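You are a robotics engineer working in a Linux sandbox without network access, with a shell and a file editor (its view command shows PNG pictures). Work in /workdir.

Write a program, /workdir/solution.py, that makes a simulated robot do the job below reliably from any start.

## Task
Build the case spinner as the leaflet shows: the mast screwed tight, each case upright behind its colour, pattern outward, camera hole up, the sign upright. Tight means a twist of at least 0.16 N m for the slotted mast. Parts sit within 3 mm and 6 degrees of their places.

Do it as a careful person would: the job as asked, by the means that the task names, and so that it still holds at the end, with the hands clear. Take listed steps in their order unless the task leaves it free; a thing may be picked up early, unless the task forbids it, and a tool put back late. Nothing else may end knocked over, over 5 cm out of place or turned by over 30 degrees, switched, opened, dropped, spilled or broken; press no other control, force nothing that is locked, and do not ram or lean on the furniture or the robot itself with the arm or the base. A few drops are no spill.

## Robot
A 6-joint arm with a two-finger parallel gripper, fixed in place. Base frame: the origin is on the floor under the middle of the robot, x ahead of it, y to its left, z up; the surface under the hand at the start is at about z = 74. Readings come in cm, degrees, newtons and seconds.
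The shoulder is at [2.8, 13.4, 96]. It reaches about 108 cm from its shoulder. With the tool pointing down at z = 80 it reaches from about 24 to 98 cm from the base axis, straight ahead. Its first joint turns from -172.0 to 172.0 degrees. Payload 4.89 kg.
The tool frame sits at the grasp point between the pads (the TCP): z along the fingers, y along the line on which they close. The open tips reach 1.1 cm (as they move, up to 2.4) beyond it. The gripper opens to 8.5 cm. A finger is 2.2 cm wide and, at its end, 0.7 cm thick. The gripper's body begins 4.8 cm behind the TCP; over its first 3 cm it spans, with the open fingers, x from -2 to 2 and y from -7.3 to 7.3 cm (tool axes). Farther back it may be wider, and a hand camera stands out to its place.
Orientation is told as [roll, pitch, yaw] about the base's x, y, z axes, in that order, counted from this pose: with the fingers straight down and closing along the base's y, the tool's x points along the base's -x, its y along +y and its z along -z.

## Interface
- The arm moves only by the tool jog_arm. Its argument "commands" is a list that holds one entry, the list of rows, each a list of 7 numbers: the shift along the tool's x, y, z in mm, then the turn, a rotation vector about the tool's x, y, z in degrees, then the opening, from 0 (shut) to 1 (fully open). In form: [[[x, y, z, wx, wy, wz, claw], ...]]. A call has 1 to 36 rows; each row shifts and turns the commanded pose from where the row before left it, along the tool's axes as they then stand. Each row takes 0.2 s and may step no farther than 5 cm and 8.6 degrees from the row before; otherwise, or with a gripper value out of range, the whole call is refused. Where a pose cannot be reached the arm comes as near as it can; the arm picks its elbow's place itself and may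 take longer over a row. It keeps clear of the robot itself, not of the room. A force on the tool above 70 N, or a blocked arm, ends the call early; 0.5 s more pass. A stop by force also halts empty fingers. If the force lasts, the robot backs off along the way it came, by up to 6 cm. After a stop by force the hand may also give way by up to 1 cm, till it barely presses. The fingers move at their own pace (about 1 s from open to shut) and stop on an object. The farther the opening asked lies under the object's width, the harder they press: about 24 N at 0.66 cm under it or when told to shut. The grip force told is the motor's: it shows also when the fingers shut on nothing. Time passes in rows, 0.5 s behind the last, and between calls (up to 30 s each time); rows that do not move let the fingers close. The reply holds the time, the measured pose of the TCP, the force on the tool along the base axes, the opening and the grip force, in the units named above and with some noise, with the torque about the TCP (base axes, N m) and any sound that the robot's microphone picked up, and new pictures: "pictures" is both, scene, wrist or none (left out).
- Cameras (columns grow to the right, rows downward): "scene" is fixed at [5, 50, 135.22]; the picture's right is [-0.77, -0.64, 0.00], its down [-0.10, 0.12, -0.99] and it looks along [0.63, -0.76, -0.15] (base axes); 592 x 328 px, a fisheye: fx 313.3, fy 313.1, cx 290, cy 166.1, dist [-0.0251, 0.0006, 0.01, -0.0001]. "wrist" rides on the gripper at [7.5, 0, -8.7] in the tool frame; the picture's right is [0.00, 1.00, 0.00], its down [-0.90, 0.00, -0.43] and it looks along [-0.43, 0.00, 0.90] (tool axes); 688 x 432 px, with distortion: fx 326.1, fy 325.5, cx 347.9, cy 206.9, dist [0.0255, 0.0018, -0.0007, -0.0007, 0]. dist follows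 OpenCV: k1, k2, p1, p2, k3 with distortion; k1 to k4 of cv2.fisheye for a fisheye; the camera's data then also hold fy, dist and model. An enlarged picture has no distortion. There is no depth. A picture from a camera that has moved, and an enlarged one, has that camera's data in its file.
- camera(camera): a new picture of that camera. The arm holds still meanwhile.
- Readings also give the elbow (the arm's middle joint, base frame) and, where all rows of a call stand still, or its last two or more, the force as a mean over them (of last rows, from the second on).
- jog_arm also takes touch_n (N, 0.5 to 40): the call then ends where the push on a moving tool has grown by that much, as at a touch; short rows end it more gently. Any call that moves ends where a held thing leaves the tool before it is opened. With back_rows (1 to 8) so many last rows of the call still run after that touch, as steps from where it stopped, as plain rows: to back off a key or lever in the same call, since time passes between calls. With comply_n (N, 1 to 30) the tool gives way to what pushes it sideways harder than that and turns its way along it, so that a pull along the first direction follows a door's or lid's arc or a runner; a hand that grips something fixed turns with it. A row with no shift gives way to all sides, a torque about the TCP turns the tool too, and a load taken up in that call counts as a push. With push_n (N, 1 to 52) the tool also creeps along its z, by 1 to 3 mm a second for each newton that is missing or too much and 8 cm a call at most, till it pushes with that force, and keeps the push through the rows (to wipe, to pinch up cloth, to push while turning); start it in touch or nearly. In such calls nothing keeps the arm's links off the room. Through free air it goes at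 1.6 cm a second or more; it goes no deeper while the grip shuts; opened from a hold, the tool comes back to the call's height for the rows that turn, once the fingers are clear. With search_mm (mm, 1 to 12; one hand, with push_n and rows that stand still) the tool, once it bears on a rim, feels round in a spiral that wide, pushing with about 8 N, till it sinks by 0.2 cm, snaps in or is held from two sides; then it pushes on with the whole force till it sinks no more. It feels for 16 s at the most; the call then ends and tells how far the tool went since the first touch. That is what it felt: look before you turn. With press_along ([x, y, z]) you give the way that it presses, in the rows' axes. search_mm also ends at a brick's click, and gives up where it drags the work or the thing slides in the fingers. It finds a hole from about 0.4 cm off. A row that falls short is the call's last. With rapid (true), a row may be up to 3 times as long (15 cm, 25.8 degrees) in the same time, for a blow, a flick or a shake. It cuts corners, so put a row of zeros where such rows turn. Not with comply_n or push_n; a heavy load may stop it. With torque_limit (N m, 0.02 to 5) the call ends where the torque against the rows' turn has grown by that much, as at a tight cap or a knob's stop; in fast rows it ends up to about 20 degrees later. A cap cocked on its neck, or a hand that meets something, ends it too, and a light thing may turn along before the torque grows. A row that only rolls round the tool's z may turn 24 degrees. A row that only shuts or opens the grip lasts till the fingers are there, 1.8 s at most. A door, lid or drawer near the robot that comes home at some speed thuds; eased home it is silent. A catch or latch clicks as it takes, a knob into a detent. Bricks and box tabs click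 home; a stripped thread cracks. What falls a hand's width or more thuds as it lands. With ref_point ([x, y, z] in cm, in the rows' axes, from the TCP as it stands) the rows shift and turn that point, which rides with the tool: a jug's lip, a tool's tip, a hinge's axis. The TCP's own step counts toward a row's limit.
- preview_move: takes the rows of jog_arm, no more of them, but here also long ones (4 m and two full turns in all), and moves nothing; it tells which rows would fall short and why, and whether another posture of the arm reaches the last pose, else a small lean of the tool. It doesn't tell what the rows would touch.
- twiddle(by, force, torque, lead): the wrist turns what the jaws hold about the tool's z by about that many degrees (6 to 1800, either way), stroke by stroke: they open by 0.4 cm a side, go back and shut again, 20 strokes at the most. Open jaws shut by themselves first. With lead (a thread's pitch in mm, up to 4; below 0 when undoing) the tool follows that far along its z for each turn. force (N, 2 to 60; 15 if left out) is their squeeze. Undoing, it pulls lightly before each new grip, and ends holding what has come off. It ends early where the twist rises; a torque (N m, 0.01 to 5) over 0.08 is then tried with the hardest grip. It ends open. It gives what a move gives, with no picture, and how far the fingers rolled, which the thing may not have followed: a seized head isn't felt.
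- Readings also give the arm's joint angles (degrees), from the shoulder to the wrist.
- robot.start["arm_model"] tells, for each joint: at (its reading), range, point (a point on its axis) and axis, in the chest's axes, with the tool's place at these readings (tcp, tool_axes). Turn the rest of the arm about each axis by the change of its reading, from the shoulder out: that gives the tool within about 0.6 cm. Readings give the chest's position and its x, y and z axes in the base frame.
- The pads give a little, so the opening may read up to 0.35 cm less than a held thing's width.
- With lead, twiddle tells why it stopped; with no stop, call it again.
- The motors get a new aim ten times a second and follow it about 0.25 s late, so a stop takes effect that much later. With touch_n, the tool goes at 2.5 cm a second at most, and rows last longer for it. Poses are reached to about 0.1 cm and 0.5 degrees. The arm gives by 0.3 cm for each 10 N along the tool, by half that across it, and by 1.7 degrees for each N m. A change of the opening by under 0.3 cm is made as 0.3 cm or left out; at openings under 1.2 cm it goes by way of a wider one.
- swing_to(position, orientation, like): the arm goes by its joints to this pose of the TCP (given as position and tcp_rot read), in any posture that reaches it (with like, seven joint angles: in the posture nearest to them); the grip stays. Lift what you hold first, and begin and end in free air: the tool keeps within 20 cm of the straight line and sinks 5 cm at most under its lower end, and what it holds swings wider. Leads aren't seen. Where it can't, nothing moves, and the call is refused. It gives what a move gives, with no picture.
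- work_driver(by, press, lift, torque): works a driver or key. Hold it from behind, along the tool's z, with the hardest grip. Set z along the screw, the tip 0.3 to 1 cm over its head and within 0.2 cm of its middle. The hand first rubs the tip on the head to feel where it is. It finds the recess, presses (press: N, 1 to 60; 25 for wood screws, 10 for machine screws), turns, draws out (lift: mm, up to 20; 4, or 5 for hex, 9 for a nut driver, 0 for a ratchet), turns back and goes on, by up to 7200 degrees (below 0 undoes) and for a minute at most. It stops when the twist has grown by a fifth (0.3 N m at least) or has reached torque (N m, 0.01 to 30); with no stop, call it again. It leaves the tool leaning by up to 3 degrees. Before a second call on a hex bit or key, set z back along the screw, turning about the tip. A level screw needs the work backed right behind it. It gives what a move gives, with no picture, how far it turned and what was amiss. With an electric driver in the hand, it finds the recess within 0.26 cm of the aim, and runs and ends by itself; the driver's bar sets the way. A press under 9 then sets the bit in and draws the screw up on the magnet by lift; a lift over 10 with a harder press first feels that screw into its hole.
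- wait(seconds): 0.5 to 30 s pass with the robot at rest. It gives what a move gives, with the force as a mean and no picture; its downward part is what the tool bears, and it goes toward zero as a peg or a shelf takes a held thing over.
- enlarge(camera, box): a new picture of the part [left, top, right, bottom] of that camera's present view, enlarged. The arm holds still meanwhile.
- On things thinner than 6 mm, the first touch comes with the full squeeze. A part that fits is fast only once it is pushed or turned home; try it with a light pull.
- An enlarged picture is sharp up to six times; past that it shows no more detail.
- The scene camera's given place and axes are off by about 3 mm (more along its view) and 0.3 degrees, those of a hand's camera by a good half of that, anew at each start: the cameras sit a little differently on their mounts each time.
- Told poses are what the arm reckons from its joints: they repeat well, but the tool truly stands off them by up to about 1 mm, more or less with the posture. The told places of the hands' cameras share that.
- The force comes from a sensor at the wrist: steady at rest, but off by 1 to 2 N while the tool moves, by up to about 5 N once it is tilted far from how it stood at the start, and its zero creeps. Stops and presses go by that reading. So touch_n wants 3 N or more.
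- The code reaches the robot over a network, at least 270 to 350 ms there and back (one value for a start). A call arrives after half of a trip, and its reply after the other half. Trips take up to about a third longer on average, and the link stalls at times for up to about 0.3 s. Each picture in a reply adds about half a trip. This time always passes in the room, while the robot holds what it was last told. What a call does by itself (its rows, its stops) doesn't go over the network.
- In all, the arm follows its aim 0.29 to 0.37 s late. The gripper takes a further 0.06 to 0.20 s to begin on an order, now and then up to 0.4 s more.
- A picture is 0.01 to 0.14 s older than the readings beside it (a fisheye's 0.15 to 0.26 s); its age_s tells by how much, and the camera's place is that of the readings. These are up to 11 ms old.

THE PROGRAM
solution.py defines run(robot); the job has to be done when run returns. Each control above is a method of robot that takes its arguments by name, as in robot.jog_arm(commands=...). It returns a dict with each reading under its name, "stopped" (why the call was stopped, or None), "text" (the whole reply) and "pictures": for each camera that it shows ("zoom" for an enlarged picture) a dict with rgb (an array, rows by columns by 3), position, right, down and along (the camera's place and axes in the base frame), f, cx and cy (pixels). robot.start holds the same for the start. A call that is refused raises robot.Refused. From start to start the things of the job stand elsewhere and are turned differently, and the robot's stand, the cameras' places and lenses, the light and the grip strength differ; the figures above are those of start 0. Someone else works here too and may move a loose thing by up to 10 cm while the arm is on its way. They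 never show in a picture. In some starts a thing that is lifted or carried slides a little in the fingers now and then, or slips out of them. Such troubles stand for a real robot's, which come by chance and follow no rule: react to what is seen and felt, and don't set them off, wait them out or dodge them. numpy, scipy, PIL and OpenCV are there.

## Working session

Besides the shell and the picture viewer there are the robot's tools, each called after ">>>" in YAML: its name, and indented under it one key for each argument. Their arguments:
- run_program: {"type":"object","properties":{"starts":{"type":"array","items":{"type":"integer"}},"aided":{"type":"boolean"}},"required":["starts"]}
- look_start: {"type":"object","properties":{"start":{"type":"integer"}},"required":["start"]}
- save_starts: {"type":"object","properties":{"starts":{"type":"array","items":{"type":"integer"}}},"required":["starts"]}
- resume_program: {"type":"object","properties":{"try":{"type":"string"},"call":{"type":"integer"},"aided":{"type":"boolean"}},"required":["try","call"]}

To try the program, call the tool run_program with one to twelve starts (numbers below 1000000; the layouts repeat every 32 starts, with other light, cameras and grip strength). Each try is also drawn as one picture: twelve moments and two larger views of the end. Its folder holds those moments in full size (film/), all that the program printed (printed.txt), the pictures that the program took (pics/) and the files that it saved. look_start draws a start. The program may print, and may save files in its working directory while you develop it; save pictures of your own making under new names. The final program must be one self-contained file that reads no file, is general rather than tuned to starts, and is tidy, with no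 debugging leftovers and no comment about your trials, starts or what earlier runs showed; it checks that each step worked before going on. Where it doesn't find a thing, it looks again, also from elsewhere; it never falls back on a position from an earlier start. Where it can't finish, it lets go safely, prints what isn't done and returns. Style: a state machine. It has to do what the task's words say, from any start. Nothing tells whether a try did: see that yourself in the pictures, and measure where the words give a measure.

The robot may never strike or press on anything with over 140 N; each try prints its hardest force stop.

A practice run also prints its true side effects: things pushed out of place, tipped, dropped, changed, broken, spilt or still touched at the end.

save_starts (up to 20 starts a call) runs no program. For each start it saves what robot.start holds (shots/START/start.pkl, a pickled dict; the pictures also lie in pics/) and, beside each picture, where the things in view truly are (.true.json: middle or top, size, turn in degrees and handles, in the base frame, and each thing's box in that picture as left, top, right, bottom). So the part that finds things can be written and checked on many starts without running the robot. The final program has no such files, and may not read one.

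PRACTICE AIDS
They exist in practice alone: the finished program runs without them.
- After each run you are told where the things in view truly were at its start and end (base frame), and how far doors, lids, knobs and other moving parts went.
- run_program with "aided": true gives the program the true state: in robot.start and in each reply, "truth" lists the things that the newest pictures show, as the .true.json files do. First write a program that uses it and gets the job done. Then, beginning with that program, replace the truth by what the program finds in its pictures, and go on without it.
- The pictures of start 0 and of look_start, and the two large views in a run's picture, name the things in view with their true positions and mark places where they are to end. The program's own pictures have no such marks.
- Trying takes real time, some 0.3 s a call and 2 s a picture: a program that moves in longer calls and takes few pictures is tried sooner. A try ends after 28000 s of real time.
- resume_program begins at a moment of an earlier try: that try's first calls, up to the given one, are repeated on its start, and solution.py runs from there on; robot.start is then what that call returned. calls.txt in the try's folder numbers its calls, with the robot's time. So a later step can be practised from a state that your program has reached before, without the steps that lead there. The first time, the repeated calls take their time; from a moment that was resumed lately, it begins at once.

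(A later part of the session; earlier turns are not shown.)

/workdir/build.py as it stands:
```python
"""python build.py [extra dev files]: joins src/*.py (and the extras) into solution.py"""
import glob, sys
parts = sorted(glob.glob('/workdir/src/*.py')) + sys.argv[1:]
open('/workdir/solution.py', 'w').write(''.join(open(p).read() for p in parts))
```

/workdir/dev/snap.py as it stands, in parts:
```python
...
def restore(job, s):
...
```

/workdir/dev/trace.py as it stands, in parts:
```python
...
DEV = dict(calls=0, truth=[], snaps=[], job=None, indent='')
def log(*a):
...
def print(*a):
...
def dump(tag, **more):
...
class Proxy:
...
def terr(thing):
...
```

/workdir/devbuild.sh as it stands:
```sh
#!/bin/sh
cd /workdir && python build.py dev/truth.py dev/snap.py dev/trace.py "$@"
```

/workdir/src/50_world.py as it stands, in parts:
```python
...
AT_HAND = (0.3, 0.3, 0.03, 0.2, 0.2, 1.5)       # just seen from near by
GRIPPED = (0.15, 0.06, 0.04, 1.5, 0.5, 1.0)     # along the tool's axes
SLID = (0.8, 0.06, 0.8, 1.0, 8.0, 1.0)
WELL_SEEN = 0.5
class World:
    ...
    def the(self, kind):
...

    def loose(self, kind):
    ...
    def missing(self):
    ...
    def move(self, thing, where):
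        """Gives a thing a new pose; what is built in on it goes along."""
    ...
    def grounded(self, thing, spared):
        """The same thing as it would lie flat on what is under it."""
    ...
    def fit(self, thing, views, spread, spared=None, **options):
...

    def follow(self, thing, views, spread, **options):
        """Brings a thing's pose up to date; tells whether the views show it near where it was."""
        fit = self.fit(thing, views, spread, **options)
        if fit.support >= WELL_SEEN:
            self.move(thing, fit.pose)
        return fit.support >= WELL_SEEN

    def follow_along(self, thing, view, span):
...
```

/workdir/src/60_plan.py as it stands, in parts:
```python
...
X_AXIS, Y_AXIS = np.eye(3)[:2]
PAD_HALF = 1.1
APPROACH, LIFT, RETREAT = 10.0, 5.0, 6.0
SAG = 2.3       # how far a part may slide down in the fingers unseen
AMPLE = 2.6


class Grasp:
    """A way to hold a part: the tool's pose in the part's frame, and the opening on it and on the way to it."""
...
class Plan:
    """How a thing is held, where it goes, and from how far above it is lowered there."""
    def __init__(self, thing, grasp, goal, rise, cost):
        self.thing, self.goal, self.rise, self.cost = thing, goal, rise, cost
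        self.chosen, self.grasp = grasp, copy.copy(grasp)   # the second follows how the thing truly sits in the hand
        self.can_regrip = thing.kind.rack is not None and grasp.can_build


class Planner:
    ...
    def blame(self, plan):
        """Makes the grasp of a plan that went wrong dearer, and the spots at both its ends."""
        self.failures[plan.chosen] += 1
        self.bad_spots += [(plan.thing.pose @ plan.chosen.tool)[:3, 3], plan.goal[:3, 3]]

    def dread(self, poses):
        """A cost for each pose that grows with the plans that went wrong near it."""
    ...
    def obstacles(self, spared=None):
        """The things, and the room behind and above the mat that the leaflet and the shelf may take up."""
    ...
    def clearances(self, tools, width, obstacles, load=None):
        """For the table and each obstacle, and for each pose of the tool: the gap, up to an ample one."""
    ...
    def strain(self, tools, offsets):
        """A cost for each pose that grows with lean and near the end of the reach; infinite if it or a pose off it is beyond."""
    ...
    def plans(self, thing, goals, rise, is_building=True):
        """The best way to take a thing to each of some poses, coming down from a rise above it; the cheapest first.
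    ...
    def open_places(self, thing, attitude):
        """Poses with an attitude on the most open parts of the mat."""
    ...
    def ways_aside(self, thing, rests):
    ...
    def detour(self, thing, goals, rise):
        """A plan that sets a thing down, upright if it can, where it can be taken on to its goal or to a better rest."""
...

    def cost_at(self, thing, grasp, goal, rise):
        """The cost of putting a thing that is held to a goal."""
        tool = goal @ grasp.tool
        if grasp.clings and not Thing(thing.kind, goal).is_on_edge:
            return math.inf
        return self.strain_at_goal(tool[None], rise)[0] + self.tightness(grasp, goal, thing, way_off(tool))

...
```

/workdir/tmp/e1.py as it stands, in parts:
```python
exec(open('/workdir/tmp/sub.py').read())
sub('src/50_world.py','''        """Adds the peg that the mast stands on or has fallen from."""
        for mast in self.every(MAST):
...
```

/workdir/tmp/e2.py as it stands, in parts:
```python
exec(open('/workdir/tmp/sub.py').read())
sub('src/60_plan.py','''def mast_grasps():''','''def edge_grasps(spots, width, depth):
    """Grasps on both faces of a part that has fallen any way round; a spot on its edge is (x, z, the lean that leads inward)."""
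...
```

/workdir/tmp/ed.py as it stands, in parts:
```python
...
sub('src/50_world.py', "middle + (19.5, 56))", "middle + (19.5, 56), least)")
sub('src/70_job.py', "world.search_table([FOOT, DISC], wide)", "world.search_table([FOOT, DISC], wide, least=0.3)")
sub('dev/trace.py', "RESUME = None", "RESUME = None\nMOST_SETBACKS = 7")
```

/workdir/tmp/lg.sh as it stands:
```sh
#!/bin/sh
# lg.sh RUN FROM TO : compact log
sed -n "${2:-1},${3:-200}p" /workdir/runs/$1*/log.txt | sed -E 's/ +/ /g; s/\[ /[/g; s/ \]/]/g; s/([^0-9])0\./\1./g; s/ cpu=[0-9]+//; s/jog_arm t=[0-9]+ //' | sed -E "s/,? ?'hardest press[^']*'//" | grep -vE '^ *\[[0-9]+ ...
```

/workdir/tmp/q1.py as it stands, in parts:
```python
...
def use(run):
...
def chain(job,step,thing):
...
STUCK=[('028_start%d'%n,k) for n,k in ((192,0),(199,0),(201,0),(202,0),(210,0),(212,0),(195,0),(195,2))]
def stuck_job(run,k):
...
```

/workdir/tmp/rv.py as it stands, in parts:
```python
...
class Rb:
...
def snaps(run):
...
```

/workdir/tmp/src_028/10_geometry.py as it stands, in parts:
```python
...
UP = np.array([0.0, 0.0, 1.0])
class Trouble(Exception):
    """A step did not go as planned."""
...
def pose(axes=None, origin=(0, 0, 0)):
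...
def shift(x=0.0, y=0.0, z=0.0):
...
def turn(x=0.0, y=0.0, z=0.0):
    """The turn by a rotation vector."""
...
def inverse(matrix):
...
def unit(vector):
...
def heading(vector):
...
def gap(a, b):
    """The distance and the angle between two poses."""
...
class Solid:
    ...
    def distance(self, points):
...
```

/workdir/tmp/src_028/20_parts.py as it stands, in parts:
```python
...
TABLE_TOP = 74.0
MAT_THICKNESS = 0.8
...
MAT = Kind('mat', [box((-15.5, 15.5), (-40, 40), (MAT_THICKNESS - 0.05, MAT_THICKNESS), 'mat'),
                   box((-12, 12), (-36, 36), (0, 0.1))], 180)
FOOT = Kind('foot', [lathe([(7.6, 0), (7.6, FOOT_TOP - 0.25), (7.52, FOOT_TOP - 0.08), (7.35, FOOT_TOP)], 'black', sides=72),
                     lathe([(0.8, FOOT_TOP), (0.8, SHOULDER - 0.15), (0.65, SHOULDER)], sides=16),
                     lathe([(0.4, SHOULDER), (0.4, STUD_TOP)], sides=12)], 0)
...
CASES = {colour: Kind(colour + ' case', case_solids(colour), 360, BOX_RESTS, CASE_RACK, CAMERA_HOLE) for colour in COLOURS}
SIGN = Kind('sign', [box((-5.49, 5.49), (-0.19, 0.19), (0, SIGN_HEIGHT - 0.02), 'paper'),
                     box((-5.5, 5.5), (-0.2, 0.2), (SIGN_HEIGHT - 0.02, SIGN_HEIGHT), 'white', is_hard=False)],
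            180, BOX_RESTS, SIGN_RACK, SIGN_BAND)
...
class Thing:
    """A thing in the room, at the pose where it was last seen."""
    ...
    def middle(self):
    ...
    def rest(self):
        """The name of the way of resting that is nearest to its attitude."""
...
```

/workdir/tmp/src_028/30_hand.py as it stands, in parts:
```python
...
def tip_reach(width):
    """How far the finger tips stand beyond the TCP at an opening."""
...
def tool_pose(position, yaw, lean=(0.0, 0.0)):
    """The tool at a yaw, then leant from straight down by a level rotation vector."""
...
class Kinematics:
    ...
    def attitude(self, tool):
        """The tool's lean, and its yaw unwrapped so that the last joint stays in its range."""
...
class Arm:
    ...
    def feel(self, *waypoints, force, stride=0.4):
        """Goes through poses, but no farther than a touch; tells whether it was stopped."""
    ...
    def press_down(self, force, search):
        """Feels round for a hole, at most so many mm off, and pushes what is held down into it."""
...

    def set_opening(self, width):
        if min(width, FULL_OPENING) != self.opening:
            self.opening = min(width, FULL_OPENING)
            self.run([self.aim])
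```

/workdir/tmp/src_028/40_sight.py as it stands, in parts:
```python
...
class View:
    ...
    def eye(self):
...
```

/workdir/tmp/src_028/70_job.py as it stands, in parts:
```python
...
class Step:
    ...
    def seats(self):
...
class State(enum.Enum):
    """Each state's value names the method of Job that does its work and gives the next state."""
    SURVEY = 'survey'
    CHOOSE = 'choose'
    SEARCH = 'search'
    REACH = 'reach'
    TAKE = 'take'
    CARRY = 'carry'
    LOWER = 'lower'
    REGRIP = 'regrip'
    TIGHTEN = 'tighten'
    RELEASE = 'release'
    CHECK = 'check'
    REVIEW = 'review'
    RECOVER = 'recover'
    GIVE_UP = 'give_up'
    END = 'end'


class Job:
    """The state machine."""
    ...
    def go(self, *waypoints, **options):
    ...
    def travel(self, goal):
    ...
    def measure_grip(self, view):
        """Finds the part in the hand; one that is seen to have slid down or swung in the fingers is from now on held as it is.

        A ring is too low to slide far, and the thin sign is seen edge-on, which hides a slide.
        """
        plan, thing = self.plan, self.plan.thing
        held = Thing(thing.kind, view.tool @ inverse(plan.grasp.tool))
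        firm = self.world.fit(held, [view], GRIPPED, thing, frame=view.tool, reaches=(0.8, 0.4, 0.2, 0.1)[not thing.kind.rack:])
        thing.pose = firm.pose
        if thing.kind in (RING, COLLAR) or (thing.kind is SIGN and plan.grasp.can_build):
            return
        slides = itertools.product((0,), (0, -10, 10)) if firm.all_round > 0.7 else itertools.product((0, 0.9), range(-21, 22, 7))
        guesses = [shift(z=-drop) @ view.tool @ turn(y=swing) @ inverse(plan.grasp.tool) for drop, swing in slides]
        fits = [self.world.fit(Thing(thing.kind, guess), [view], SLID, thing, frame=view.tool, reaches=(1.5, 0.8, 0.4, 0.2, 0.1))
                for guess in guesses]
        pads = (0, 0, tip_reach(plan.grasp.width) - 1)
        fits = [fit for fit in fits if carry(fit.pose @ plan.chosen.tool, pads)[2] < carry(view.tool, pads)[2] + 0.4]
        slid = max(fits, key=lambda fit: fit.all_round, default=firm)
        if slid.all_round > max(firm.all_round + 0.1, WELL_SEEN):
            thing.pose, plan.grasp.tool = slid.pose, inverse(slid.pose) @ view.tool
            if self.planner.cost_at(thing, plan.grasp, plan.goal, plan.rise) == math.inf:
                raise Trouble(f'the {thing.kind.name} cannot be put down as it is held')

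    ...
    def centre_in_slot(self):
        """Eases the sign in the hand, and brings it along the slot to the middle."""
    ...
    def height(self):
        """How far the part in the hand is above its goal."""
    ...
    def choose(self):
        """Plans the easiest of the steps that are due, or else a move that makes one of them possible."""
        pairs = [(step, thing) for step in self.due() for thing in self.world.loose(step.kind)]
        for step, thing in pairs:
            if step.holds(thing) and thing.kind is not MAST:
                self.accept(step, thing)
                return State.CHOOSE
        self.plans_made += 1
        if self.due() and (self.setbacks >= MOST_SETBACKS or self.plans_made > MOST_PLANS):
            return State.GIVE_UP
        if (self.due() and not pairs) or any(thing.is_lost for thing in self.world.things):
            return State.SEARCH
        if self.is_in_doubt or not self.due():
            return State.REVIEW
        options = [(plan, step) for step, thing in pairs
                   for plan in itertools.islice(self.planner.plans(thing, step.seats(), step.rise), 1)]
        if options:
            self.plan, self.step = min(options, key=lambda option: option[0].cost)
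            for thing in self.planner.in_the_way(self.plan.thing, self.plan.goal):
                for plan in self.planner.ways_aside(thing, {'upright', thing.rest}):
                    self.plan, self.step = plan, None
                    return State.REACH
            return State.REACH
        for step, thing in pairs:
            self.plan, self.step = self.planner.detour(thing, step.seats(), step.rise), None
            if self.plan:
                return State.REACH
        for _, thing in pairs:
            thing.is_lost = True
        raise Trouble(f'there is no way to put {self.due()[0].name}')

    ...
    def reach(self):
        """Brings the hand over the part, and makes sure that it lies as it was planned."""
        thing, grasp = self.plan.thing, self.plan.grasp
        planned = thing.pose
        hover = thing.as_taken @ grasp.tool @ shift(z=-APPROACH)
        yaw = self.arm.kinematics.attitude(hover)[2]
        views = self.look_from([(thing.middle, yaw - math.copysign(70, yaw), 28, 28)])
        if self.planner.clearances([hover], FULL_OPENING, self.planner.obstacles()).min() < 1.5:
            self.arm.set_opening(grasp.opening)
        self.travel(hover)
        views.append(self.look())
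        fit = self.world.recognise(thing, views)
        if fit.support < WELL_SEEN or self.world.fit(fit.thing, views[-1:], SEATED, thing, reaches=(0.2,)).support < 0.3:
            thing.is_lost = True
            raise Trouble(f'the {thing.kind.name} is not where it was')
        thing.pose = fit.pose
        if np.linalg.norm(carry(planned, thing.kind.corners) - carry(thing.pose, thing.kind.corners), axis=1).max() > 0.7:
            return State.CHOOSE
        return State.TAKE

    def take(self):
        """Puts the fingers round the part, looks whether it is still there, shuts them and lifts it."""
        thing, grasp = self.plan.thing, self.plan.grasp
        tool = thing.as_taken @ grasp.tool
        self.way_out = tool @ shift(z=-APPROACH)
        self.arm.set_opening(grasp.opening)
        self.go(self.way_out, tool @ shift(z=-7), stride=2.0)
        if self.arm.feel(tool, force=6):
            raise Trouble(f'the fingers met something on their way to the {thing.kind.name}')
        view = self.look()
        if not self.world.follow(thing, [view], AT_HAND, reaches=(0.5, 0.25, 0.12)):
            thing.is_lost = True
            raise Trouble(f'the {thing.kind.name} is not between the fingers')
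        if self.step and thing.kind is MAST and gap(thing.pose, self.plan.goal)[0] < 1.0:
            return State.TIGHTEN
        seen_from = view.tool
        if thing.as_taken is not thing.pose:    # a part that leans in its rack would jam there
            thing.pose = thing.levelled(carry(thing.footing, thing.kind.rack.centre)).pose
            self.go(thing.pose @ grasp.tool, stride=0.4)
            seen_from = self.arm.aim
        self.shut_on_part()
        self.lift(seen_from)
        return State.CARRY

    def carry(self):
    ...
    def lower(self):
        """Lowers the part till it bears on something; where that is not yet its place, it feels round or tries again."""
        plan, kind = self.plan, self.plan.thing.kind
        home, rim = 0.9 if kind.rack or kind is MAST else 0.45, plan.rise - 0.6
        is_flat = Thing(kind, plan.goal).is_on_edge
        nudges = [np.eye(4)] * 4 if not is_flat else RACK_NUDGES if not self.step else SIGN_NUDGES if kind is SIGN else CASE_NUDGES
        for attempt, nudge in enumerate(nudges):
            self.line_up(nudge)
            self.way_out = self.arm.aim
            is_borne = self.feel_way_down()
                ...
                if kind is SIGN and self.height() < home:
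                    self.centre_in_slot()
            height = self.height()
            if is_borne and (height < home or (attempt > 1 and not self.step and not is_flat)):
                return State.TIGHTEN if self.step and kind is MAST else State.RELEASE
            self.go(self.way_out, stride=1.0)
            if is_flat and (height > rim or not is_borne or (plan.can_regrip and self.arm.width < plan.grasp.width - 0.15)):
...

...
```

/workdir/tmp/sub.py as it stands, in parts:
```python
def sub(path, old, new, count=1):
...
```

```bash
cd /workdir && cat > tmp/e3.py <<'EOF'
exec(open('/workdir/tmp/sub.py').read())
sub('src/60_plan.py','''    def cost_at(self, thing, grasp, goal, rise):''','''    def slides(self, thing):
        """Level shifts that take a thing past the others to where the mat is more open; the best first."""
        mat, body, found = self.world.the(MAT), carry(thing.pose, thing.kind.body), []
        others = [other for other in self.obstacles(thing) if other is not mat and other.distance(thing.middle) < 35]
        for yaw, length in itertools.product(range(0, 360, 15), (5, 8, 12, 16)):
            way = length * turn(z=yaw)[:3, 0]
            x, y, _ = carry(inverse(mat.pose), thing.middle + way)
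            if -10 < x < 8 and abs(y) < 34:
                gaps = np.array([other.distance(body + np.linspace(0, way, length + 1)[:, None]).min(1) for other in others])
                if (gaps.min(1) > np.minimum(gaps[:, 0], 0.6) - 0.15).all() and gaps[:, -1].min() > gaps[:, 0].min() + 1.5:
                    found.append((0.5 * max(7 - gaps[:, -1].min(), 0) + 0.05 * length, way))
        return sorted(found, key=lambda slide: slide[0])

    def drag(self, thing):
        """A plan that slides a flat part into the open under the shut fingers, or None."""
        kind, face = thing.kind, math.copysign(1, thing.pose[2, 1])
        if kind.rack is None or thing.is_on_edge or thing.middle[2] < TABLE_TOP + 0.7:
            return None
        spots = [kind.centre + (kind.half - 1.7) * (x, 0, z) + face * kind.half * Y_AXIS for x in (-1, 0, 1) for z in (-1, -0.5, 0, 0.5, 1)]
        leans = [(0, 0)] + [30 * turn(z=yaw)[:2, 0] for yaw in range(0, 360, 60)]
        attitudes = [tool_pose((0, 0, 0), yaw, lean) @ shift(z=-tip_reach(0)) for yaw in range(-150, 151, 30) for lean in leans]
        tools = np.array([shift(*carry(thing.pose, spot) + 1.2 * UP) @ attitude for spot in spots for attitude in attitudes])
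        costs = self.strain(tools, [APPROACH * UP, -APPROACH * tools[:, :3, 2]]) + self.dread(tools)
        costs += np.repeat(0.1 * np.linalg.norm(spots - kind.centre, axis=1), len(attitudes))
        tools, costs = tools[costs < math.inf], costs[costs < math.inf]

        def tightness(poses, obstacles):
            gaps = np.min([self.clearances(each, 0.0, obstacles).min(0) for each in poses], axis=0)
            return np.where(gaps < 0.3, math.inf, 3 * np.square(np.maximum(1.2 - gaps, 0)))

        if len(tools):
            costs += tightness([tools @ shift(z=-distance) for distance in (0, 3, 6, APPROACH)], self.obstacles())
        best = [i for i in np.argsort(costs)[:60] if costs[i] < math.inf]
        tools, costs, options = tools[best], costs[best], []
        for cost, way in self.slides(thing)[:8] if best else []:
            passed = [shift(*share * way) @ tools for share in np.linspace(0.15, 1, 6)] + [shift(*way + RETREAT * UP) @ tools]
            totals = cost + costs + tightness(passed, self.obstacles(thing)) + self.strain(passed[-2], [RETREAT * UP])
            options.append((totals.min(), inverse(thing.pose) @ tools[totals.argmin()], shift(*way) @ thing.pose))
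        cost, tool, goal = min(options, key=lambda option: option[0], default=(math.inf, None, None))
        if cost == math.inf:
            return None
        return Plan(thing, Grasp(carry(tool, tip_reach(0) * UP), tool[:3, 2], tool[:3, 1], 0.0, 0.0, 0.0, False), goal, 0.0, cost)

    def cost_at(self, thing, grasp, goal, rise):''')
sub('src/70_job.py','''            self.plan, self.step = self.planner.detour(thing, step.seats(), step.rise), None
''','''            self.plan, self.step = self.planner.detour(thing, step.seats(), step.rise) or self.planner.drag(thing), None
''')
sub('src/70_job.py','''            return State.CHOOSE
        return State.TAKE
''','''            return State.CHOOSE
        return State.TAKE if grasp.width else State.DRAG

    def drag(self):
        """Presses the shut fingers on a flat part that cannot be taken where it lies, and slides it into the open."""
        thing = self.plan.thing
        tool = thing.pose @ self.plan.grasp.tool
        self.way_out = tool @ shift(z=-APPROACH)
        self.arm.set_opening(0.0)
        self.go(self.way_out, tool, stride=2.0)
        if not self.arm.feel(shift(z=-4) @ tool, force=3, stride=0.2):
            raise Trouble(f'the {thing.kind.name} is not under the fingers')
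        self.way_out = None
        self.arm.wipe((self.plan.goal - thing.pose)[:2, 3], 5)
        thing.pose, thing.is_lost = self.plan.goal, True
        self.go(shift(z=RETREAT) @ self.arm.aim, stride=1.0)
        return State.SEARCH
''')
sub('src/70_job.py','''    TAKE = 'take'
''','''    DRAG = 'drag'
    TAKE = 'take'
''')
sub('src/30_hand.py','''    def set_opening(self, width):''','''    def wipe(self, way, force):
        """Goes a level way while it pushes down on what is under the fingers."""
        self.move(shift(*way) @ self.aim, stride=0.5, push_n=force, press_along=(-self.aim[2, :3]).tolist())
        self.aim = self.tool

    def set_opening(self, width):''')
# looser grip measure and search for racks
sub('src/50_world.py','''SLID = (''','''PINCHED = (0.3, 0.06, 0.3, 1.5, 1.0, 1.0)       # the same, for a part that was taken up as it had fallen
SLID = (''')
sub('src/70_job.py','''        firm = self.world.fit(held, [view], GRIPPED, thing, frame=view.tool, reaches=(0.8, 0.4, 0.2, 0.1)[not thing.kind.rack:])
''','''        spread = PINCHED if thing.kind.rack and not plan.grasp.can_build else GRIPPED
        firm = self.world.fit(held, [view], spread, thing, frame=view.tool, reaches=(0.8, 0.4, 0.2, 0.1)[not thing.kind.rack:])
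''')
sub('src/70_job.py','''                    self.centre_in_slot()
''','''                    self.centre_in_slot()
            for _ in range(2):
                if not self.step and is_flat and home < self.height() < rim:
                    self.arm.press_down(8, 4)
''')
sub('src/70_job.py','''        if not self.world.follow(thing, [view], AT_HAND, reaches=(0.5, 0.25, 0.12)):
''','''        least = WELL_SEEN if grasp.can_build else 0.3
        if not self.world.follow(thing, [view], AT_HAND, least, reaches=(0.5, 0.25, 0.12)):
''')
sub('src/50_world.py','''    def follow(self, thing, views, spread, **options):
        """Brings a thing's pose up to date; tells whether the views show it near where it was."""''','''    def follow(self, thing, views, spread, least=WELL_SEEN, **options):
        """Brings the pose of a thing that is well seen up to date; tells whether the views show it near where it was."""''')
sub('src/50_world.py','''            self.move(thing, fit.pose)
        return fit.support >= WELL_SEEN
''','''            self.move(thing, fit.pose)
        return fit.support >= least
''')
EOF
python tmp/e3.py && cat > tmp/u7.py <<'EOF'
exec(open('/workdir/tmp/q1.py').read())
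for i,(run,k) in enumerate(STUCK):
    if i in (2,4): continue
    job,step,thing=stuck_job(run,k); t0=time.time(); p=job.planner.drag(thing)
    print(i,run,k,thing.kind.name,thing.rest,p and (round(p.cost,1),(p.goal-thing.pose)[:2,3].round(),p.grasp.tool[:3,3].round(1),job.arm.kinematics.attitude(thing.pose@p.grasp.tool).round()),round(time.time()-t0,1))
    if p: thing.pose=job.world.grounded(Thing(thing.kind,p.goal),thing).pose; chain(job,step,thing)
EOF
OMP_NUM_THREADS=1 python tmp/u7.py
```

```text
0 028_start192 0 sign on its back None 0.5
1 028_start199 0 pink case on its front (np.float64(2.3), array([-14.,   8.]), array([-0.3,  4.3,  7.3]), array([-0., -0., -0.])) 2.6
detour c=4.7 on its front [ 21.  28. -37.] -> upright [ 81. -26.  75.] [  0. -55.   0.] tcp [-4.2  2.5  8.6] 0.2 2.2 0.2s
final c=0.4 upright [  0.  -0. -90.] -> upright [69. 12. 78.] [-0.  0. -0.] tcp [ 3.2  0.  14.6] 1.14 3.1 0.0s
3 028_start202 0 green case on its front None 2.0
5 028_start212 0 pink case on its left end None 0.0
6 028_start195 0 green case on its front None 0.0
7 028_start195 2 sign on its back (np.float64(0.5), array([-7.,  4.]), array([-0. , -3.9,  3. ]), array([  0.,   0., -30.])) 0.7
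detour c=3.8 on its back [ 45.   0. -90.] -> on its right end [ 68. -14.  80.] [ -0. -45.  -0.] tcp [-2.9 -2.   3. ] 6.0 8.0 0.1s
final c=1.5 on its right end [ 60.  -0. -90.] -> upright [64. 11. 95.] [-17. -25. -34.] tcp [-1.3  0.   5.3] 0.4 2.4 0.0s
```

```bash
cd /workdir && cat > dev/x3.py <<'EOF'

def run(robot):
    proxy = Proxy(robot); job = DEV['job'] = Job(proxy)
    st = {k: v for k, v in proxy.start.items() if k != 'truth'}
    st['pictures'] = {c: {k: v for k, v in p.items() if k != 'rgb'} for c, p in st['pictures'].items()}
    dump('start', start=st)
    def until(state, stop=(State.CHOOSE,)):
        while state not in stop:
            try: state = getattr(job, state.value)()
            except Trouble as e:
                print(f'Trouble in state {state.name}: {e}'); job.setbacks += 1
                if job.setbacks > 12: raise
                state = State.RECOVER
        return state
    until(State.SURVEY); W, P = job.world, job.planner
    rng = np.random.default_rng(int(job.robot.start['pictures']['wrist']['rgb'].sum()))
    for kind, tilt in ((SIGN, 35), (CASES['pink'], -35), (CASES['orange'], 35)):
        thing = W.the(kind); job.step = None
        places = [g @ turn(x=tilt) for g in (shift(z=0.9) @ g for g in P.open_places(thing, kind.rests['upright'])[:24])]
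        job.plan = next(P.plans(thing, places, 2.0, True))
        if until(State.REACH, (State.CHOOSE, State.CARRY)) is State.CHOOSE: continue
        job.travel(job.plan.goal @ job.plan.grasp.tool)
        job.is_carrying = False; job.arm.set_opening(6.0); job.go(job.arm.aim @ shift(z=-8), stride=1.0)
        thing.pose, thing.is_lost = job.plan.goal, True
        until(State.SEARCH); thing = W.the(kind)
        log('LYING', kind.name, thing.rest, thing.middle, terr(thing))
        mat = W.the(MAT); others = [o for o in P.obstacles(thing) if o is not mat]; body = carry(thing.pose, kind.body)
        ways = [6 * turn(z=a)[:3, 0] for a in range(0, 360, 30)]
        ways = [w for w in ways if -10 < (thing.middle + w - mat.middle)[0] < 8 and abs((thing.middle + w - mat.middle)[1]) < 34]
        P.slides = lambda t: [(0, max(ways, key=lambda w: min(o.distance(body + w).min() for o in others)))]
        job.plan = P.drag(thing)
        if job.plan:
            before = thing.pose; goal = job.plan.goal
            until(State.REACH); thing = W.the(kind)
            log('DRAGGED', kind.name, 'wanted', (goal - before)[:2, 3], 'got', thing.middle - carry(before, kind.centre), gap(before, thing.pose)[1])
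        for n in range(3):
            thing = W.the(kind)
            if thing.is_lost or thing.is_on_edge: break
            job.plan = next(P.ways_aside(thing, ['upright']), None) or next(P.ways_aside(thing, ['on its left end', 'on its right end']), None)
            if not job.plan: log('no plan'); break
            log('  plan DETOUR', kind.name, f'cost={job.plan.cost:.1f}', job.plan.grasp.tool[:3, 3], job.plan.grasp.width)
            until(State.REACH)
            if W.missing(): until(State.SEARCH)
    log('END')
EOF
./devbuild.sh dev/x3.py
```

```text
(no output)
```

>>> run_program:
  starts: [224,228,231]
  aided: true

```text
start 224: the program crashed; ended at 51 s after 24 calls; force stops 0; side effects: none; picture: runs/029_start224/film.png
truly, at the start (base frame, cm): wide bearing ring middle [71.6, 30.5, 75.2], turned 84.0 degrees; small collar middle [62.0, 29.4, 75.2], turned 137.0 degrees; case holder middle [55.3, 1.2, 77.8], turned -18.0 degrees; orange flower case middle [80.8, 36.5, 82.3], turned -90.0 degrees; case holder middle [52.7, -20.6, 77.0], turned 88.0 degrees; green star case middle [80.8, -15.5, 82.3], turned -90.0 degrees; case holder middle [66.0, -3.9, 77.8], turned -54.0 degrees; blue dragon case middle [80.8, 48.5, 82.3], turned -90.0 degrees; case holder middle [67.0, -16.0, 77.8], turned -115.0 degrees; pink dotted case middle [80.8, -3.5, 82.3], turned -90.0 degrees; spinner disc middle [57.6, 46.2, 76.1], turned -76.0 degrees; shop sign middle [73.0, -11.5, 77.8], turned -90.0 degrees; slotted mast middle [73.0, 2.5, 82.7], turned -90.0 degrees
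truly, at the end (base frame, cm): wide bearing ring middle [71.6, 30.5, 75.2], turned 84.0 degrees; small collar middle [62.0, 29.4, 75.2], turned 137.0 degrees; case holder middle [55.3, 1.2, 77.8], turned -18.0 degrees; orange flower case middle [80.8, 36.5, 82.3], turned -90.0 degrees; case holder middle [52.7, -20.6, 77.0], turned 88.0 degrees; green star case middle [80.8, -15.5, 82.3], turned -90.0 degrees; case holder middle [66.0, -3.9, 77.8], turned -54.0 degrees; blue dragon case middle [80.8, 48.5, 82.3], turned -90.0 degrees; case holder middle [67.0, -16.0, 77.8], turned -115.0 degrees; pink dotted case middle [80.8, -3.5, 82.3], turned -90.0 degrees; spinner disc middle [57.6, 46.2, 76.1], turned -76.0 degrees; shop sign middle [73.0, -11.5, 77.8], turned -90.0 degrees; slotted mast middle [73.0, 2.5, 82.7], turned -90.0 degrees; spinner foot middle [69.5, 16.5, 78.4], turned -90.0 degrees; spinner work mat middle [69.5, 16.5, 75.6], turned -90.0 degrees; leaflet middle [103.4, 15.2, 87.3], turned -91.0 degrees
Traceback (most recent call last):
  File "solution.py", line 2261, in run
    job.plan = next(P.plans(thing, places, 2.0, True))
               ~~~~^^^^^^^^^^^^^^^^^^^^^^^^^^^^^^^^^^^
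StopIteration

start 228: the program ran to its end; ended at 479 s after 177 calls; force stops 0; side effects: none; picture: runs/029_start228/film.png
truly, at the start (base frame, cm): wide bearing ring middle [50.1, 12.1, 75.2], turned 50.0 degrees; small collar middle [65.0, 28.1, 75.2], turned 17.0 degrees; case holder middle [53.5, 4.6, 77.8], turned -23.0 degrees; orange flower case middle [75.8, 36.5, 82.3], turned -90.0 degrees; case holder middle [51.6, -17.6, 77.8], turned -136.0 degrees; green star case middle [75.8, -15.5, 82.3], turned -90.0 degrees; case holder middle [60.4, -4.9, 77.8], turned 151.0 degrees; blue dragon case middle [75.8, 48.5, 82.3], turned -90.0 degrees; case holder middle [62.5, -18.2, 77.8], turned -136.0 degrees; pink dotted case middle [75.8, -3.5, 82.3], turned -90.0 degrees; spinner disc middle [57.8, 45.9, 76.1], turned -70.0 degrees; shop sign middle [68.0, -11.5, 77.8], turned -90.0 degrees; slotted mast middle [68.0, 2.5, 82.7], turned -90.0 degrees
truly, at the end (base frame, cm): wide bearing ring middle [50.1, 12.1, 75.2], turned 50.0 degrees; case holder middle [53.5, 4.6, 77.8], turned -23.0 degrees; orange flower case middle [76.1, 36.5, 82.3], turned 90.0 degrees; case holder middle [51.6, -17.6, 77.8], turned -136.0 degrees; green star case middle [75.7, -15.5, 82.3], turned -90.0 degrees; case holder middle [60.4, -4.9, 77.8], turned 151.0 degrees; blue dragon case middle [75.7, 48.5, 82.3], turned -90.0 degrees; case holder middle [62.5, -18.2, 77.8], turned -136.0 degrees; pink dotted case middle [64.0, 42.9, 76.7], turned 29.0 degrees; spinner disc middle [57.8, 45.9, 76.1], turned -70.0 degrees; spinner foot middle [64.5, 16.5, 78.4], turned -90.0 degrees; spinner work mat middle [64.5, 16.5, 75.6], turned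 -90.0 degrees; leaflet middle [94.0, 16.5, 87.3], turned -90.0 degrees; blue polishing cloth middle [90.8, 67.4, 75.8], its own corners [[84.9, 74.7, 74.9], [88.7, 66.5, 74.1], [89.6, 61.9, 74.4], [96.2, 75.4, 74.1]], 26% lying open

start 231: the program crashed; ended at 45 s after 24 calls; force stops 0; side effects: none; picture: runs/029_start231/film.png
truly, at the start (base frame, cm): wide bearing ring middle [55.5, 7.1, 75.2], turned 83.0 degrees; small collar middle [62.7, 18.4, 75.2], turned -39.0 degrees; case holder middle [58.3, -16.2, 77.8], turned -90.0 degrees; orange flower case middle [80.8, 26.5, 82.3], turned -90.0 degrees; case holder middle [60.4, -31.1, 77.8], turned 75.0 degrees; green star case middle [80.8, -25.5, 82.3], turned -90.0 degrees; case holder middle [65.0, -12.5, 77.8], turned -90.0 degrees; blue dragon case middle [80.8, 38.5, 82.3], turned -90.0 degrees; case holder middle [66.3, -22.7, 77.8], turned 8.0 degrees; pink dotted case middle [80.8, -13.5, 82.3], turned -90.0 degrees; spinner disc middle [65.0, 34.5, 76.1], turned -70.0 degrees; shop sign middle [73.0, -21.5, 77.8], turned -90.0 degrees; slotted mast middle [73.0, -7.5, 82.7], turned -90.0 degrees; spinner foot middle [69.5, 6.5, 78.4], turned -90.0 degrees; spinner work mat middle [69.5, 6.5, 75.6], turned -90.0 degrees
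truly, at the end (base frame, cm): wide bearing ring middle [55.5, 7.1, 75.2], turned 83.0 degrees; small collar middle [62.7, 18.4, 75.2], turned -39.0 degrees; case holder middle [58.3, -16.2, 77.8], turned -90.0 degrees; orange flower case middle [80.8, 26.5, 82.3], turned -90.0 degrees; case holder middle [60.4, -31.1, 77.8], turned 75.0 degrees; green star case middle [80.8, -25.5, 82.3], turned -90.0 degrees; case holder middle [65.0, -12.5, 77.8], turned -90.0 degrees; blue dragon case middle [80.8, 38.5, 82.3], turned -90.0 degrees; case holder middle [66.3, -22.7, 77.8], turned 8.0 degrees; pink dotted case middle [80.8, -13.5, 82.3], turned -90.0 degrees; spinner disc middle [65.0, 34.5, 76.1], turned -70.0 degrees; shop sign middle [73.0, -21.5, 77.8], turned -90.0 degrees; slotted mast middle [73.0, -7.5, 82.7], turned -90.0 degrees; spinner foot middle [69.5, 6.5, 78.4], turned -90.0 degrees; spinner work mat middle [69.5, 6.5, 75.6], turned -90.0 degrees; leaflet middle [103.0, 6.8, 87.3], turned -88.0 degrees
Traceback (most recent call last):
  File "solution.py", line 2261, in run
    job.plan = next(P.plans(thing, places, 2.0, True))
               ~~~~^^^^^^^^^^^^^^^^^^^^^^^^^^^^^^^^^^^
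StopIteration
```

```bash
cd /workdir; sh tmp/lg.sh 029_start228 1 200 170 | grep -v "^TAKE\|at pick\|^LOWER"
```

```text
SURVEY call=0 t=0
 fit[24] mat LEVEL s=.62 n=460 d=[-.16 .32 -.02] r=[. .1 .1] 
 missing [] cam [.17 .01 -.06] [.09 -.02 -.11]
 fit[28] sign SEATED s=.93 n=110 d=[.03 . -.09] r=[-. -.1 .] err [.14 .04 -.11] dyaw -180.0 tilt .8/0
 [31] p=[67.98, -9.44, 79.74] F=[-.2, .5, .2] w=2.44 
 fit[32] sign AT_HAND s=.86 n=110 d=[-.02 .02 -.01] r=[-. . .] err [.13 -. -.03] dyaw -180.0 tilt .8/0
 width .39
SEARCH call=39 t=106
 missing [] cam [.17 .01 -.06] [.09 -.02 -.11]
LYING sign on its front [54.8 25.73 74.98] err [.1 .03 -.02] dyaw 179.8 tilt 90.0/90
 fit[50] sign SEATED s=.86 n=110 d=[-. -.03 -.01] r=[-.1 -.1 .2] err [.05 -.01 -.04] dyaw 179.7 tilt 89.9/90
DRAG call=50 t=132
 [53] p=[54.58, 25.77, 77.56] F=[-.6, .8, .5] w=.0 stopped in row 9: TOUCH 
 [54] p=[54.71, 31.62, 77.17] F=[-2.6, -4.8, 7.7] w=.0 
SEARCH call=55 t=147
 missing [] cam [.17 .01 -.06] [.09 -.02 -.11]
DRAGGED sign wanted [. 6.] got [. -.02 .] .015947392765908362
 plan DETOUR sign cost=4.5 [-2.61 2.11 3.] 6.0
 fit[66] sign SEATED s=.80 n=110 d=[.05 -.04 -.03] r=[-.1 .1 .] err [.12 .01 -.04] dyaw 179.7 tilt 89.9/90
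 [69] p=[52.13, 25.74, 76.97] F=[-1.6, 1.0, 2.4] w=8.03 
 fit[70] sign AT_HAND s=.71 n=110 d=[.03 -.01 -.05] r=[-. . .1] err [.1 .03 -.01] dyaw 179.6 tilt 90.0/90
 width 6.01
 grip[75] w=6.01 firm .81 d=[-.01 .01 .09] r=[.2 .1 -.] | slid .85 d=[-.01 .01 .09] r=[.2 .1 -.] | true [-.06 .07 -.09] tilt 90
 grip[77] w=6.01 firm .85 d=[-.02 .01 .09] r=[.2 .1 -.] | slid .85 d=[-.02 . .1] r=[.2 .1 -.] | true [-.08 .06 -.11] tilt 90
 [79] p=[65.96, -11.45, 83.08] F=[-2.7, .8, 3.3] w=6.01 
 [80] p=[65.96, -11.43, 82.83] F=[-2.4, .7, 4.2] w=6.01 stopped in row 4: TOUCH 
 height .07 off=[-.05 .05]
 fit[88] pink case SEATED s=.91 n=134 d=[-.04 -.01 .14] r=[-.1 -.4 -.2] err [.13 .15 .07] dyaw -.3 tilt 2.4/93
 [91] p=[75.41, -.16, 89.3] F=[-.1, .3, .2] w=3.12 
 fit[92] pink case AT_HAND s=.90 n=186 d=[.01 -.01 -.] r=[. . .2] err [.12 .04 -.07] dyaw .1 tilt 2.5/93
 width 1.12
SEARCH call=99 t=265
 missing [] cam [.17 .01 -.06] [.09 -.02 -.11]
LYING pink case on its back [64.14 42.87 76.56] err [.14 -.03 -.14] dyaw -.3 tilt 82.6/10
 fit[110] pink case SEATED s=.83 n=222 d=[-.01 .01 .] r=[-.1 -.1 -.2] err [.1 -.04 -.11] dyaw -.2 tilt 83.4/10
DRAG call=110 t=293
 [113] p=[64.04, 42.9, 79.83] F=[.1, -.4, .6] w=.0 stopped in row 8: TOUCH 
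 [114] p=[67.12, 37.77, 78.62] F=[-.6, 2.0, 4.5] w=.0 
SEARCH call=115 t=308
 missing [] cam [.17 .01 -.06] [.09 -.02 -.11]
DRAGGED pink case wanted [3. -5.2] got [.03 -.01 -.02] .7210522477596293
no plan
 fit[126] orange case SEATED s=.82 n=134 d=[.04 -.09 -.17] r=[-.3 -.8 .2] err [.14 .1 -.25] dyaw .3 tilt 2.9/93
 [129] p=[75.46, 33.29, 89.25] F=[-.4, .5, .2] w=3.17 
 fit[130] orange case AT_HAND s=.85 n=175 d=[.01 -.01 -.] r=[.1 -. -.2] err [.16 .03 -.08] dyaw -.0 tilt 3.2/93
 width 1.17
SEARCH call=136 t=364
 missing [] cam [.17 .01 -.06] [.09 -.02 -.11]
LYING orange case on its front [68.31 33.34 76.29] err [.21 .04 -.21] dyaw .4 tilt 82.1/172
 fit[147] orange case SEATED s=.81 n=191 d=[-.06 -.04 -.01] r=[-.2 .1 .8] err [.22 .02 -.19] dyaw .4 tilt 81.9/172
DRAG call=147 t=394
 [150] p=[68.24, 33.28, 78.45] F=[.6, .2, .8] w=.0 stopped in row 14: TOUCH 
 [151] p=[71.29, 28.09, 77.51] F=[-.7, 1.8, 2.9] w=.0 
SEARCH call=152 t=409
 missing [] cam [.17 .01 -.06] [.09 -.02 -.11]
DRAGGED orange case wanted [3. -5.2] got [.38 -.39 .03] 2.0663500241903052
 plan DETOUR orange case cost=4.3 [4.15 2.35 8.92] .2
 fit[163] orange case SEATED s=.86 n=165 d=[.01 -.02 -.01] r=[.3 . -1.3] err [.07 -.09 -.14] dyaw .2 tilt 82.3/172
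 [166] p=[64.41, 31.44, 78.68] F=[-1.2, 1.7, .6] w=2.24 
 fit[167] orange case AT_HAND s=.70 n=116 d=[-.05 .02 -.07] r=[. .1 -.] err [.15 -.12 -.07] dyaw .5 tilt 82.0/172
 width .16
 grip[171] w=.16 firm .73 d=[-.02 -. .] r=[.4 .1 .6] | slid .73 d=[-.05 -.01 .] r=[.4 .3 .7] | true [-.04 -.03 -.12] tilt 90
 [173] p=[73.75, 40.73, 83.7] F=[-2.6, .7, 2.7] w=.16 
 [174] p=[73.76, 40.73, 83.47] F=[-2.2, 1.0, 3.9] w=.16 stopped in row 4: TOUCH 
 height -.08 off=[.03 .]
END
```

```bash
cd /workdir && cat > tmp/e4.py <<'EOF'
exec(open('/workdir/tmp/sub.py').read())
s=open('/workdir/src/60_plan.py').read()
a=s.index('    def slides(self, thing):'); b=s.index('    def cost_at(self, thing, grasp, goal, rise):')
s=s[:a]+'''    def slides(self, thing, others):
        """Level shifts, with their costs, that take a thing past some others to where the mat is more open; the best first."""
        mat, body, found = self.world.the(MAT), carry(thing.pose, thing.kind.body), []
        for yaw, length in itertools.product(range(0, 360, 15), (5, 8, 12, 16)):
            way = length * turn(z=yaw)[:3, 0]
            x, y, _ = carry(inverse(mat.pose), thing.middle + way)
            if -10 < x < 8 and abs(y) < 34:
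                gaps = np.array([other.distance(body + np.linspace(0, way, length + 1)[:, None]).min(1) for other in others])
                if (gaps.min(1) > np.minimum(gaps[:, 0], 0.6) - 0.15).all() and gaps[:, -1].min() > gaps[:, 0].min() + 1.0:
                    slant = 1 - np.abs(unit(way) @ thing.pose[:3, :3]).max()
                    found.append((0.5 * max(6 - gaps[:, -1].min(), 0) + 0.05 * length + 5 * slant, way))
        return sorted(found, key=lambda slide: slide[0])

    def pushers(self, thing, way):
        """Poses of the tool that have the shut fingers just over the mat, behind a thing that is to be pushed along a way."""
        along, across = (carry(thing.pose, thing.kind.body) - thing.middle)[:, :2].dot(turn(z=heading(way))[:2, :2]).T
        spot = thing.middle + unit(way) * (along[np.abs(across) < 1.6].min() - PUSH_GAP - PAD_HALF)
        leans = [(0, 0)] + [30 * turn(z=yaw)[:2, 0] for yaw in range(0, 360, 45)]
        tools = np.array([tool_pose(spot, heading(way) + yaw, lean) for yaw in range(0, 360, 30) for lean in leans])
        tools[:, 2, 3] = self.world.the(MAT).pose[2, 3] + MAT_THICKNESS + 0.15 + np.abs(tools[:, 2, :2]) @ (PAD_HALF, 0.7)
        return tools @ shift(z=-tip_reach(0))

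    def push(self, thing):
        """A plan that pushes a thing into the open, or None."""
        others = [other for other in self.obstacles(thing) if other.kind is not MAT and other.distance(thing.middle) < 45]

        def options(cost, way):
            tools = self.pushers(thing, way)
            costs = cost + self.strain(tools, [way, way + RETREAT * UP, -APPROACH * tools[:, :3, 2]]) + self.dread(tools)
            checks = [(np.eye(4), shift(z=-distance), others + [thing]) for distance in (0, 2, 4, 7, APPROACH)]
            checks += [(shift(*share * way), np.eye(4), others) for share in np.linspace(0.15, 1.1, 7)]
            gaps = np.full(len(tools), AMPLE)
            for along, back, obstacles in checks:
                alive = (costs < math.inf) & (gaps > 0.3)
                if alive.any():
                    gaps[alive] = np.minimum(gaps[alive], self.clearances(along @ tools[alive] @ back, 0.0, obstacles)[1:].min(0))
            costs += np.where(gaps > 0.3, 3 * np.square(np.maximum(1.0 - gaps, 0)), math.inf)
            tool = inverse(thing.pose) @ tools[costs.argmin()]
            grasp = Grasp(carry(tool, tip_reach(0) * UP), tool[:3, 2], tool[:3, 1], 0.0, 0.0, 0.0, can_build=False)
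            return Plan(thing, grasp, shift(*way) @ thing.pose, 0.0, costs.min())

        plans = (plan for plan in itertools.starmap(options, self.slides(thing, others)) if plan.cost < math.inf)
        return min(itertools.islice(plans, 6), key=lambda plan: plan.cost, default=None)

'''+s[b:]
s=s.replace('AMPLE = 2.6\n','AMPLE = 2.6\nPUSH_GAP = 0.9  # between the fingers and a part when a push begins\n')
open('/workdir/src/60_plan.py','w').write(s)
s=open('/workdir/src/70_job.py').read()
a=s.index('    def drag(self):'); b=s.index('    def take(self):')
s=s[:a]+'''    def push(self):
        """Pushes a part that cannot be taken where it lies into the open."""
        plan, thing = self.plan, self.plan.thing
        way = (plan.goal - thing.pose)[:3, 3] * (1, 1, 0)
        self.way_out = plan.pusher @ shift(z=-APPROACH)
        self.arm.set_opening(0.0)
        self.go(self.way_out, plan.pusher @ shift(z=-4), stride=2.0)
        if self.arm.feel(plan.pusher, force=6):
            raise Trouble(f'the fingers met something on their way to the {thing.kind.name}')
        self.way_out, thing.pose, thing.is_lost = None, plan.goal, True
        if self.arm.feel(shift(*way + PUSH_GAP * unit(way)) @ plan.pusher, force=6, stride=0.5):
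            self.planner.blame(plan)
        self.go(shift(*0.3 * UP - 0.8 * unit(way)) @ self.arm.aim, stride=0.5)
        self.go(shift(z=RETREAT) @ self.arm.aim, stride=2.0)
        self.is_in_doubt = True
        return State.SEARCH

'''+s[b:]
s=s.replace("State.DRAG","State.PUSH").replace("DRAG = 'drag'","PUSH = 'push'").replace("self.planner.drag(thing)","self.planner.push(thing)")
open('/workdir/src/70_job.py','w').write(s)
s=open('/workdir/src/30_hand.py').read()
a=s.index('    def wipe('); b=s.index('    def set_opening(')
open('/workdir/src/30_hand.py','w').write(s[:a]+s[b:])
sub('src/60_plan.py','''        self.chosen, self.grasp = grasp, copy.copy(grasp)   # the second follows how the thing truly sits in the hand
''','''        self.start = thing.pose
        self.chosen, self.grasp = grasp, copy.copy(grasp)   # the second follows how the thing truly sits in the hand
''')
sub('src/60_plan.py','''[(plan.thing.pose @ plan.chosen.tool)[:3, 3], plan.goal[:3, 3]]''','''[(plan.start @ plan.chosen.tool)[:3, 3], plan.goal[:3, 3]]''')
sub('src/70_job.py','''        way = (plan.goal - thing.pose)[:3, 3] * (1, 1, 0)
        self.way_out = plan.pusher @ shift(z=-APPROACH)
''','''        tool, way = plan.start @ plan.grasp.tool, (plan.goal - plan.start)[:3, 3]
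        self.way_out = tool @ shift(z=-APPROACH)
''')
sub('src/70_job.py','plan.pusher','tool',9)
sub('src/70_job.py','''        planned = thing.pose
''','')
sub('src/70_job.py','carry(planned, thing.kind.corners)','carry(self.plan.start, thing.kind.corners)')
EOF
python tmp/e4.py && sed -i 's/planner.drag/planner.push/' tmp/u7.py && sed -i 's/if i in (2,4): continue/pass/' tmp/u7.py && OMP_NUM_THREADS=1 python tmp/u7.py
```

```text
0 028_start192 0 sign on its back None 0.3
1 028_start199 0 pink case on its front None 1.9
2 028_start201 0 holder on its front None 1.3
3 028_start202 0 green case on its front None 1.3
4 028_start210 0 holder on its front None 1.8
5 028_start212 0 pink case on its left end None 1.8
6 028_start195 0 green case on its front None 0.9
7 028_start195 2 sign on its back (np.float64(3.0), array([-2.,  8.]), array([-7.8, -2.4,  0.9]), array([ 0.,  0., 15.])) 0.7
detour c=3.8 on its back [ 45.   0. -90.] -> on its right end [ 68. -14.  80.] [ -0. -45.  -0.] tcp [-0.6 -2.   3. ] 6.0 8.0 0.1s
final c=1.5 on its right end [ 60.  -0. -90.] -> upright [64. 11. 95.] [-17. -25. -34.] tcp [-1.3  0.   5.3] 0.4 2.4 0.0s
```

```bash
cd /workdir && cat > tmp/e5.py <<'EOF'
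exec(open('/workdir/tmp/sub.py').read())
sub('src/70_job.py','''            self.plan, self.step = self.planner.detour(thing, step.seats(), step.rise) or self.planner.push(thing), None
            if self.plan:
''','''            self.plan, self.step = self.planner.detour(thing, step.seats(), step.rise), None
            if self.plan is None and not any(self.planner.ways_aside(thing, thing.kind.rests)):
                self.plan = self.planner.push(thing)
            if self.plan:
''')
EOF
python tmp/e5.py && cat > tmp/p3.py <<'EOF'
exec(open('/workdir/tmp/q1.py').read())
def play(job,n=6):
    out=[]; job.is_in_doubt=False; K=job.arm.kinematics
    for i in range(n):
        t0=time.process_time()
        try: s=job.choose()
        except Trouble as e: out.append('!!'); break
        if s is not State.REACH: break
        p=job.plan; th=p.thing; g=p.grasp
        th.pose=p.goal; out.append(f"{'STEP' if job.step else 'PUSH' if not g.width else th.rest[-9:]} w{g.width:.1f} c{p.cost:.1f} {time.process_time()-t0:.0f}s")
        if job.step: break
    return ' | '.join(out)
if __name__=='__main__':
    rng=np.random.default_rng(int(sys.argv[1])); tally=collections.Counter()
    runs=['028_start196','028_start204','028_start214','027_start173','027_start176','027_start184']
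    for i in range(int(sys.argv[2])):
        run=runs[i%len(runs)]; use(run); S=[s for s in snaps(run) if s['tag']=='choose']
        want=rng.choice([10,11,12,13],p=[.2,.2,.2,.4]) if i%3 else 13
        S=[s for s in S if sum(p is not None for p in s['parts'])==want-(0 if want==13 else 0) and not any(t[3] for t in s['things'])]
        if not S: continue
        job=Job(Rb()); restore(job,S[0]); W=job.world
        due=job.due(); th=W.loose(due[0].kind)[0]; job.stages=[[due[0]]]
        while True:
            a=th.middle[:2]; b=W.the(FOOT).middle[:2]; xy=a+rng.uniform(-0.2,1.3)*(b-a)+rng.normal(0,6,2); rest=rng.choice(['on its back','on its front'],p=[.7,.3]); yaw=rng.uniform(0,360)
            cand=Thing(th.kind,shift(*xy,74.8)@turn(z=yaw)@th.kind.rests[rest])
            rel=xy-W.the(MAT).middle[:2]
            if abs(rel[0])<14 and abs(rel[1])<38 and all(o.distance(carry(cand.pose,th.kind.body)).min()>0.05 for o in W.things if o is not th and o.kind is not MAT): th.pose=cand.pose; break
        r=play(job); key=(th.kind.name[-4:],rest[7:] if th.kind is not SIGN else '','!!' if '!!' in r else 'push' if 'PUSH' in r else 'ok'); tally[key]+=1
        if '!!' in r or 'PUSH' in r: print(run[-3:],th.kind.name[-4:],(xy-W.the(FOOT).middle[:2]).round(),rest[7:],round(yaw),r,flush=True)
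    print(sorted(tally.items()))
EOF
(OMP_NUM_THREADS=1 timeout 560 python tmp/p3.py 1 36 > tmp/o1.txt 2>&1 &  OMP_NUM_THREADS=1 timeout 560 python tmp/p3.py 2 36 > tmp/o2.txt 2>&1; wait); cat tmp/o1.txt tmp/o2.txt
```

```text
196 sign [ -1. -12.] back 10 !!
204 sign [ -3. -12.] back 163 !!
204 case [ 3. 12.] back 259 PUSH w0.0 c4.1 3s | upright w8.5 c5.5 0s | STEP w1.1 c0.8 0s
184 sign [  1. -14.] back 6 !!
214 sign [ -3. -11.] back 339 PUSH w0.0 c4.1 2s | right end w6.0 c6.7 0s | STEP w0.4 c1.8 0s
[(('case', 'back', 'ok'), 4), (('case', 'back', 'push'), 1), (('case', 'front', 'ok'), 5), (('sign', '', '!!'), 3), (('sign', '', 'ok'), 22), (('sign', '', 'push'), 1)]
176 sign [ -4. -11.] front 350 !!
196 sign [8. 9.] back 311 PUSH w0.0 c3.2 1s | right end w6.0 c3.9 0s | STEP w0.4 c1.7 0s
[(('case', 'back', 'ok'), 12), (('case', 'front', 'ok'), 6), (('sign', '', '!!'), 1), (('sign', '', 'ok'), 16), (('sign', '', 'push'), 1)]
```

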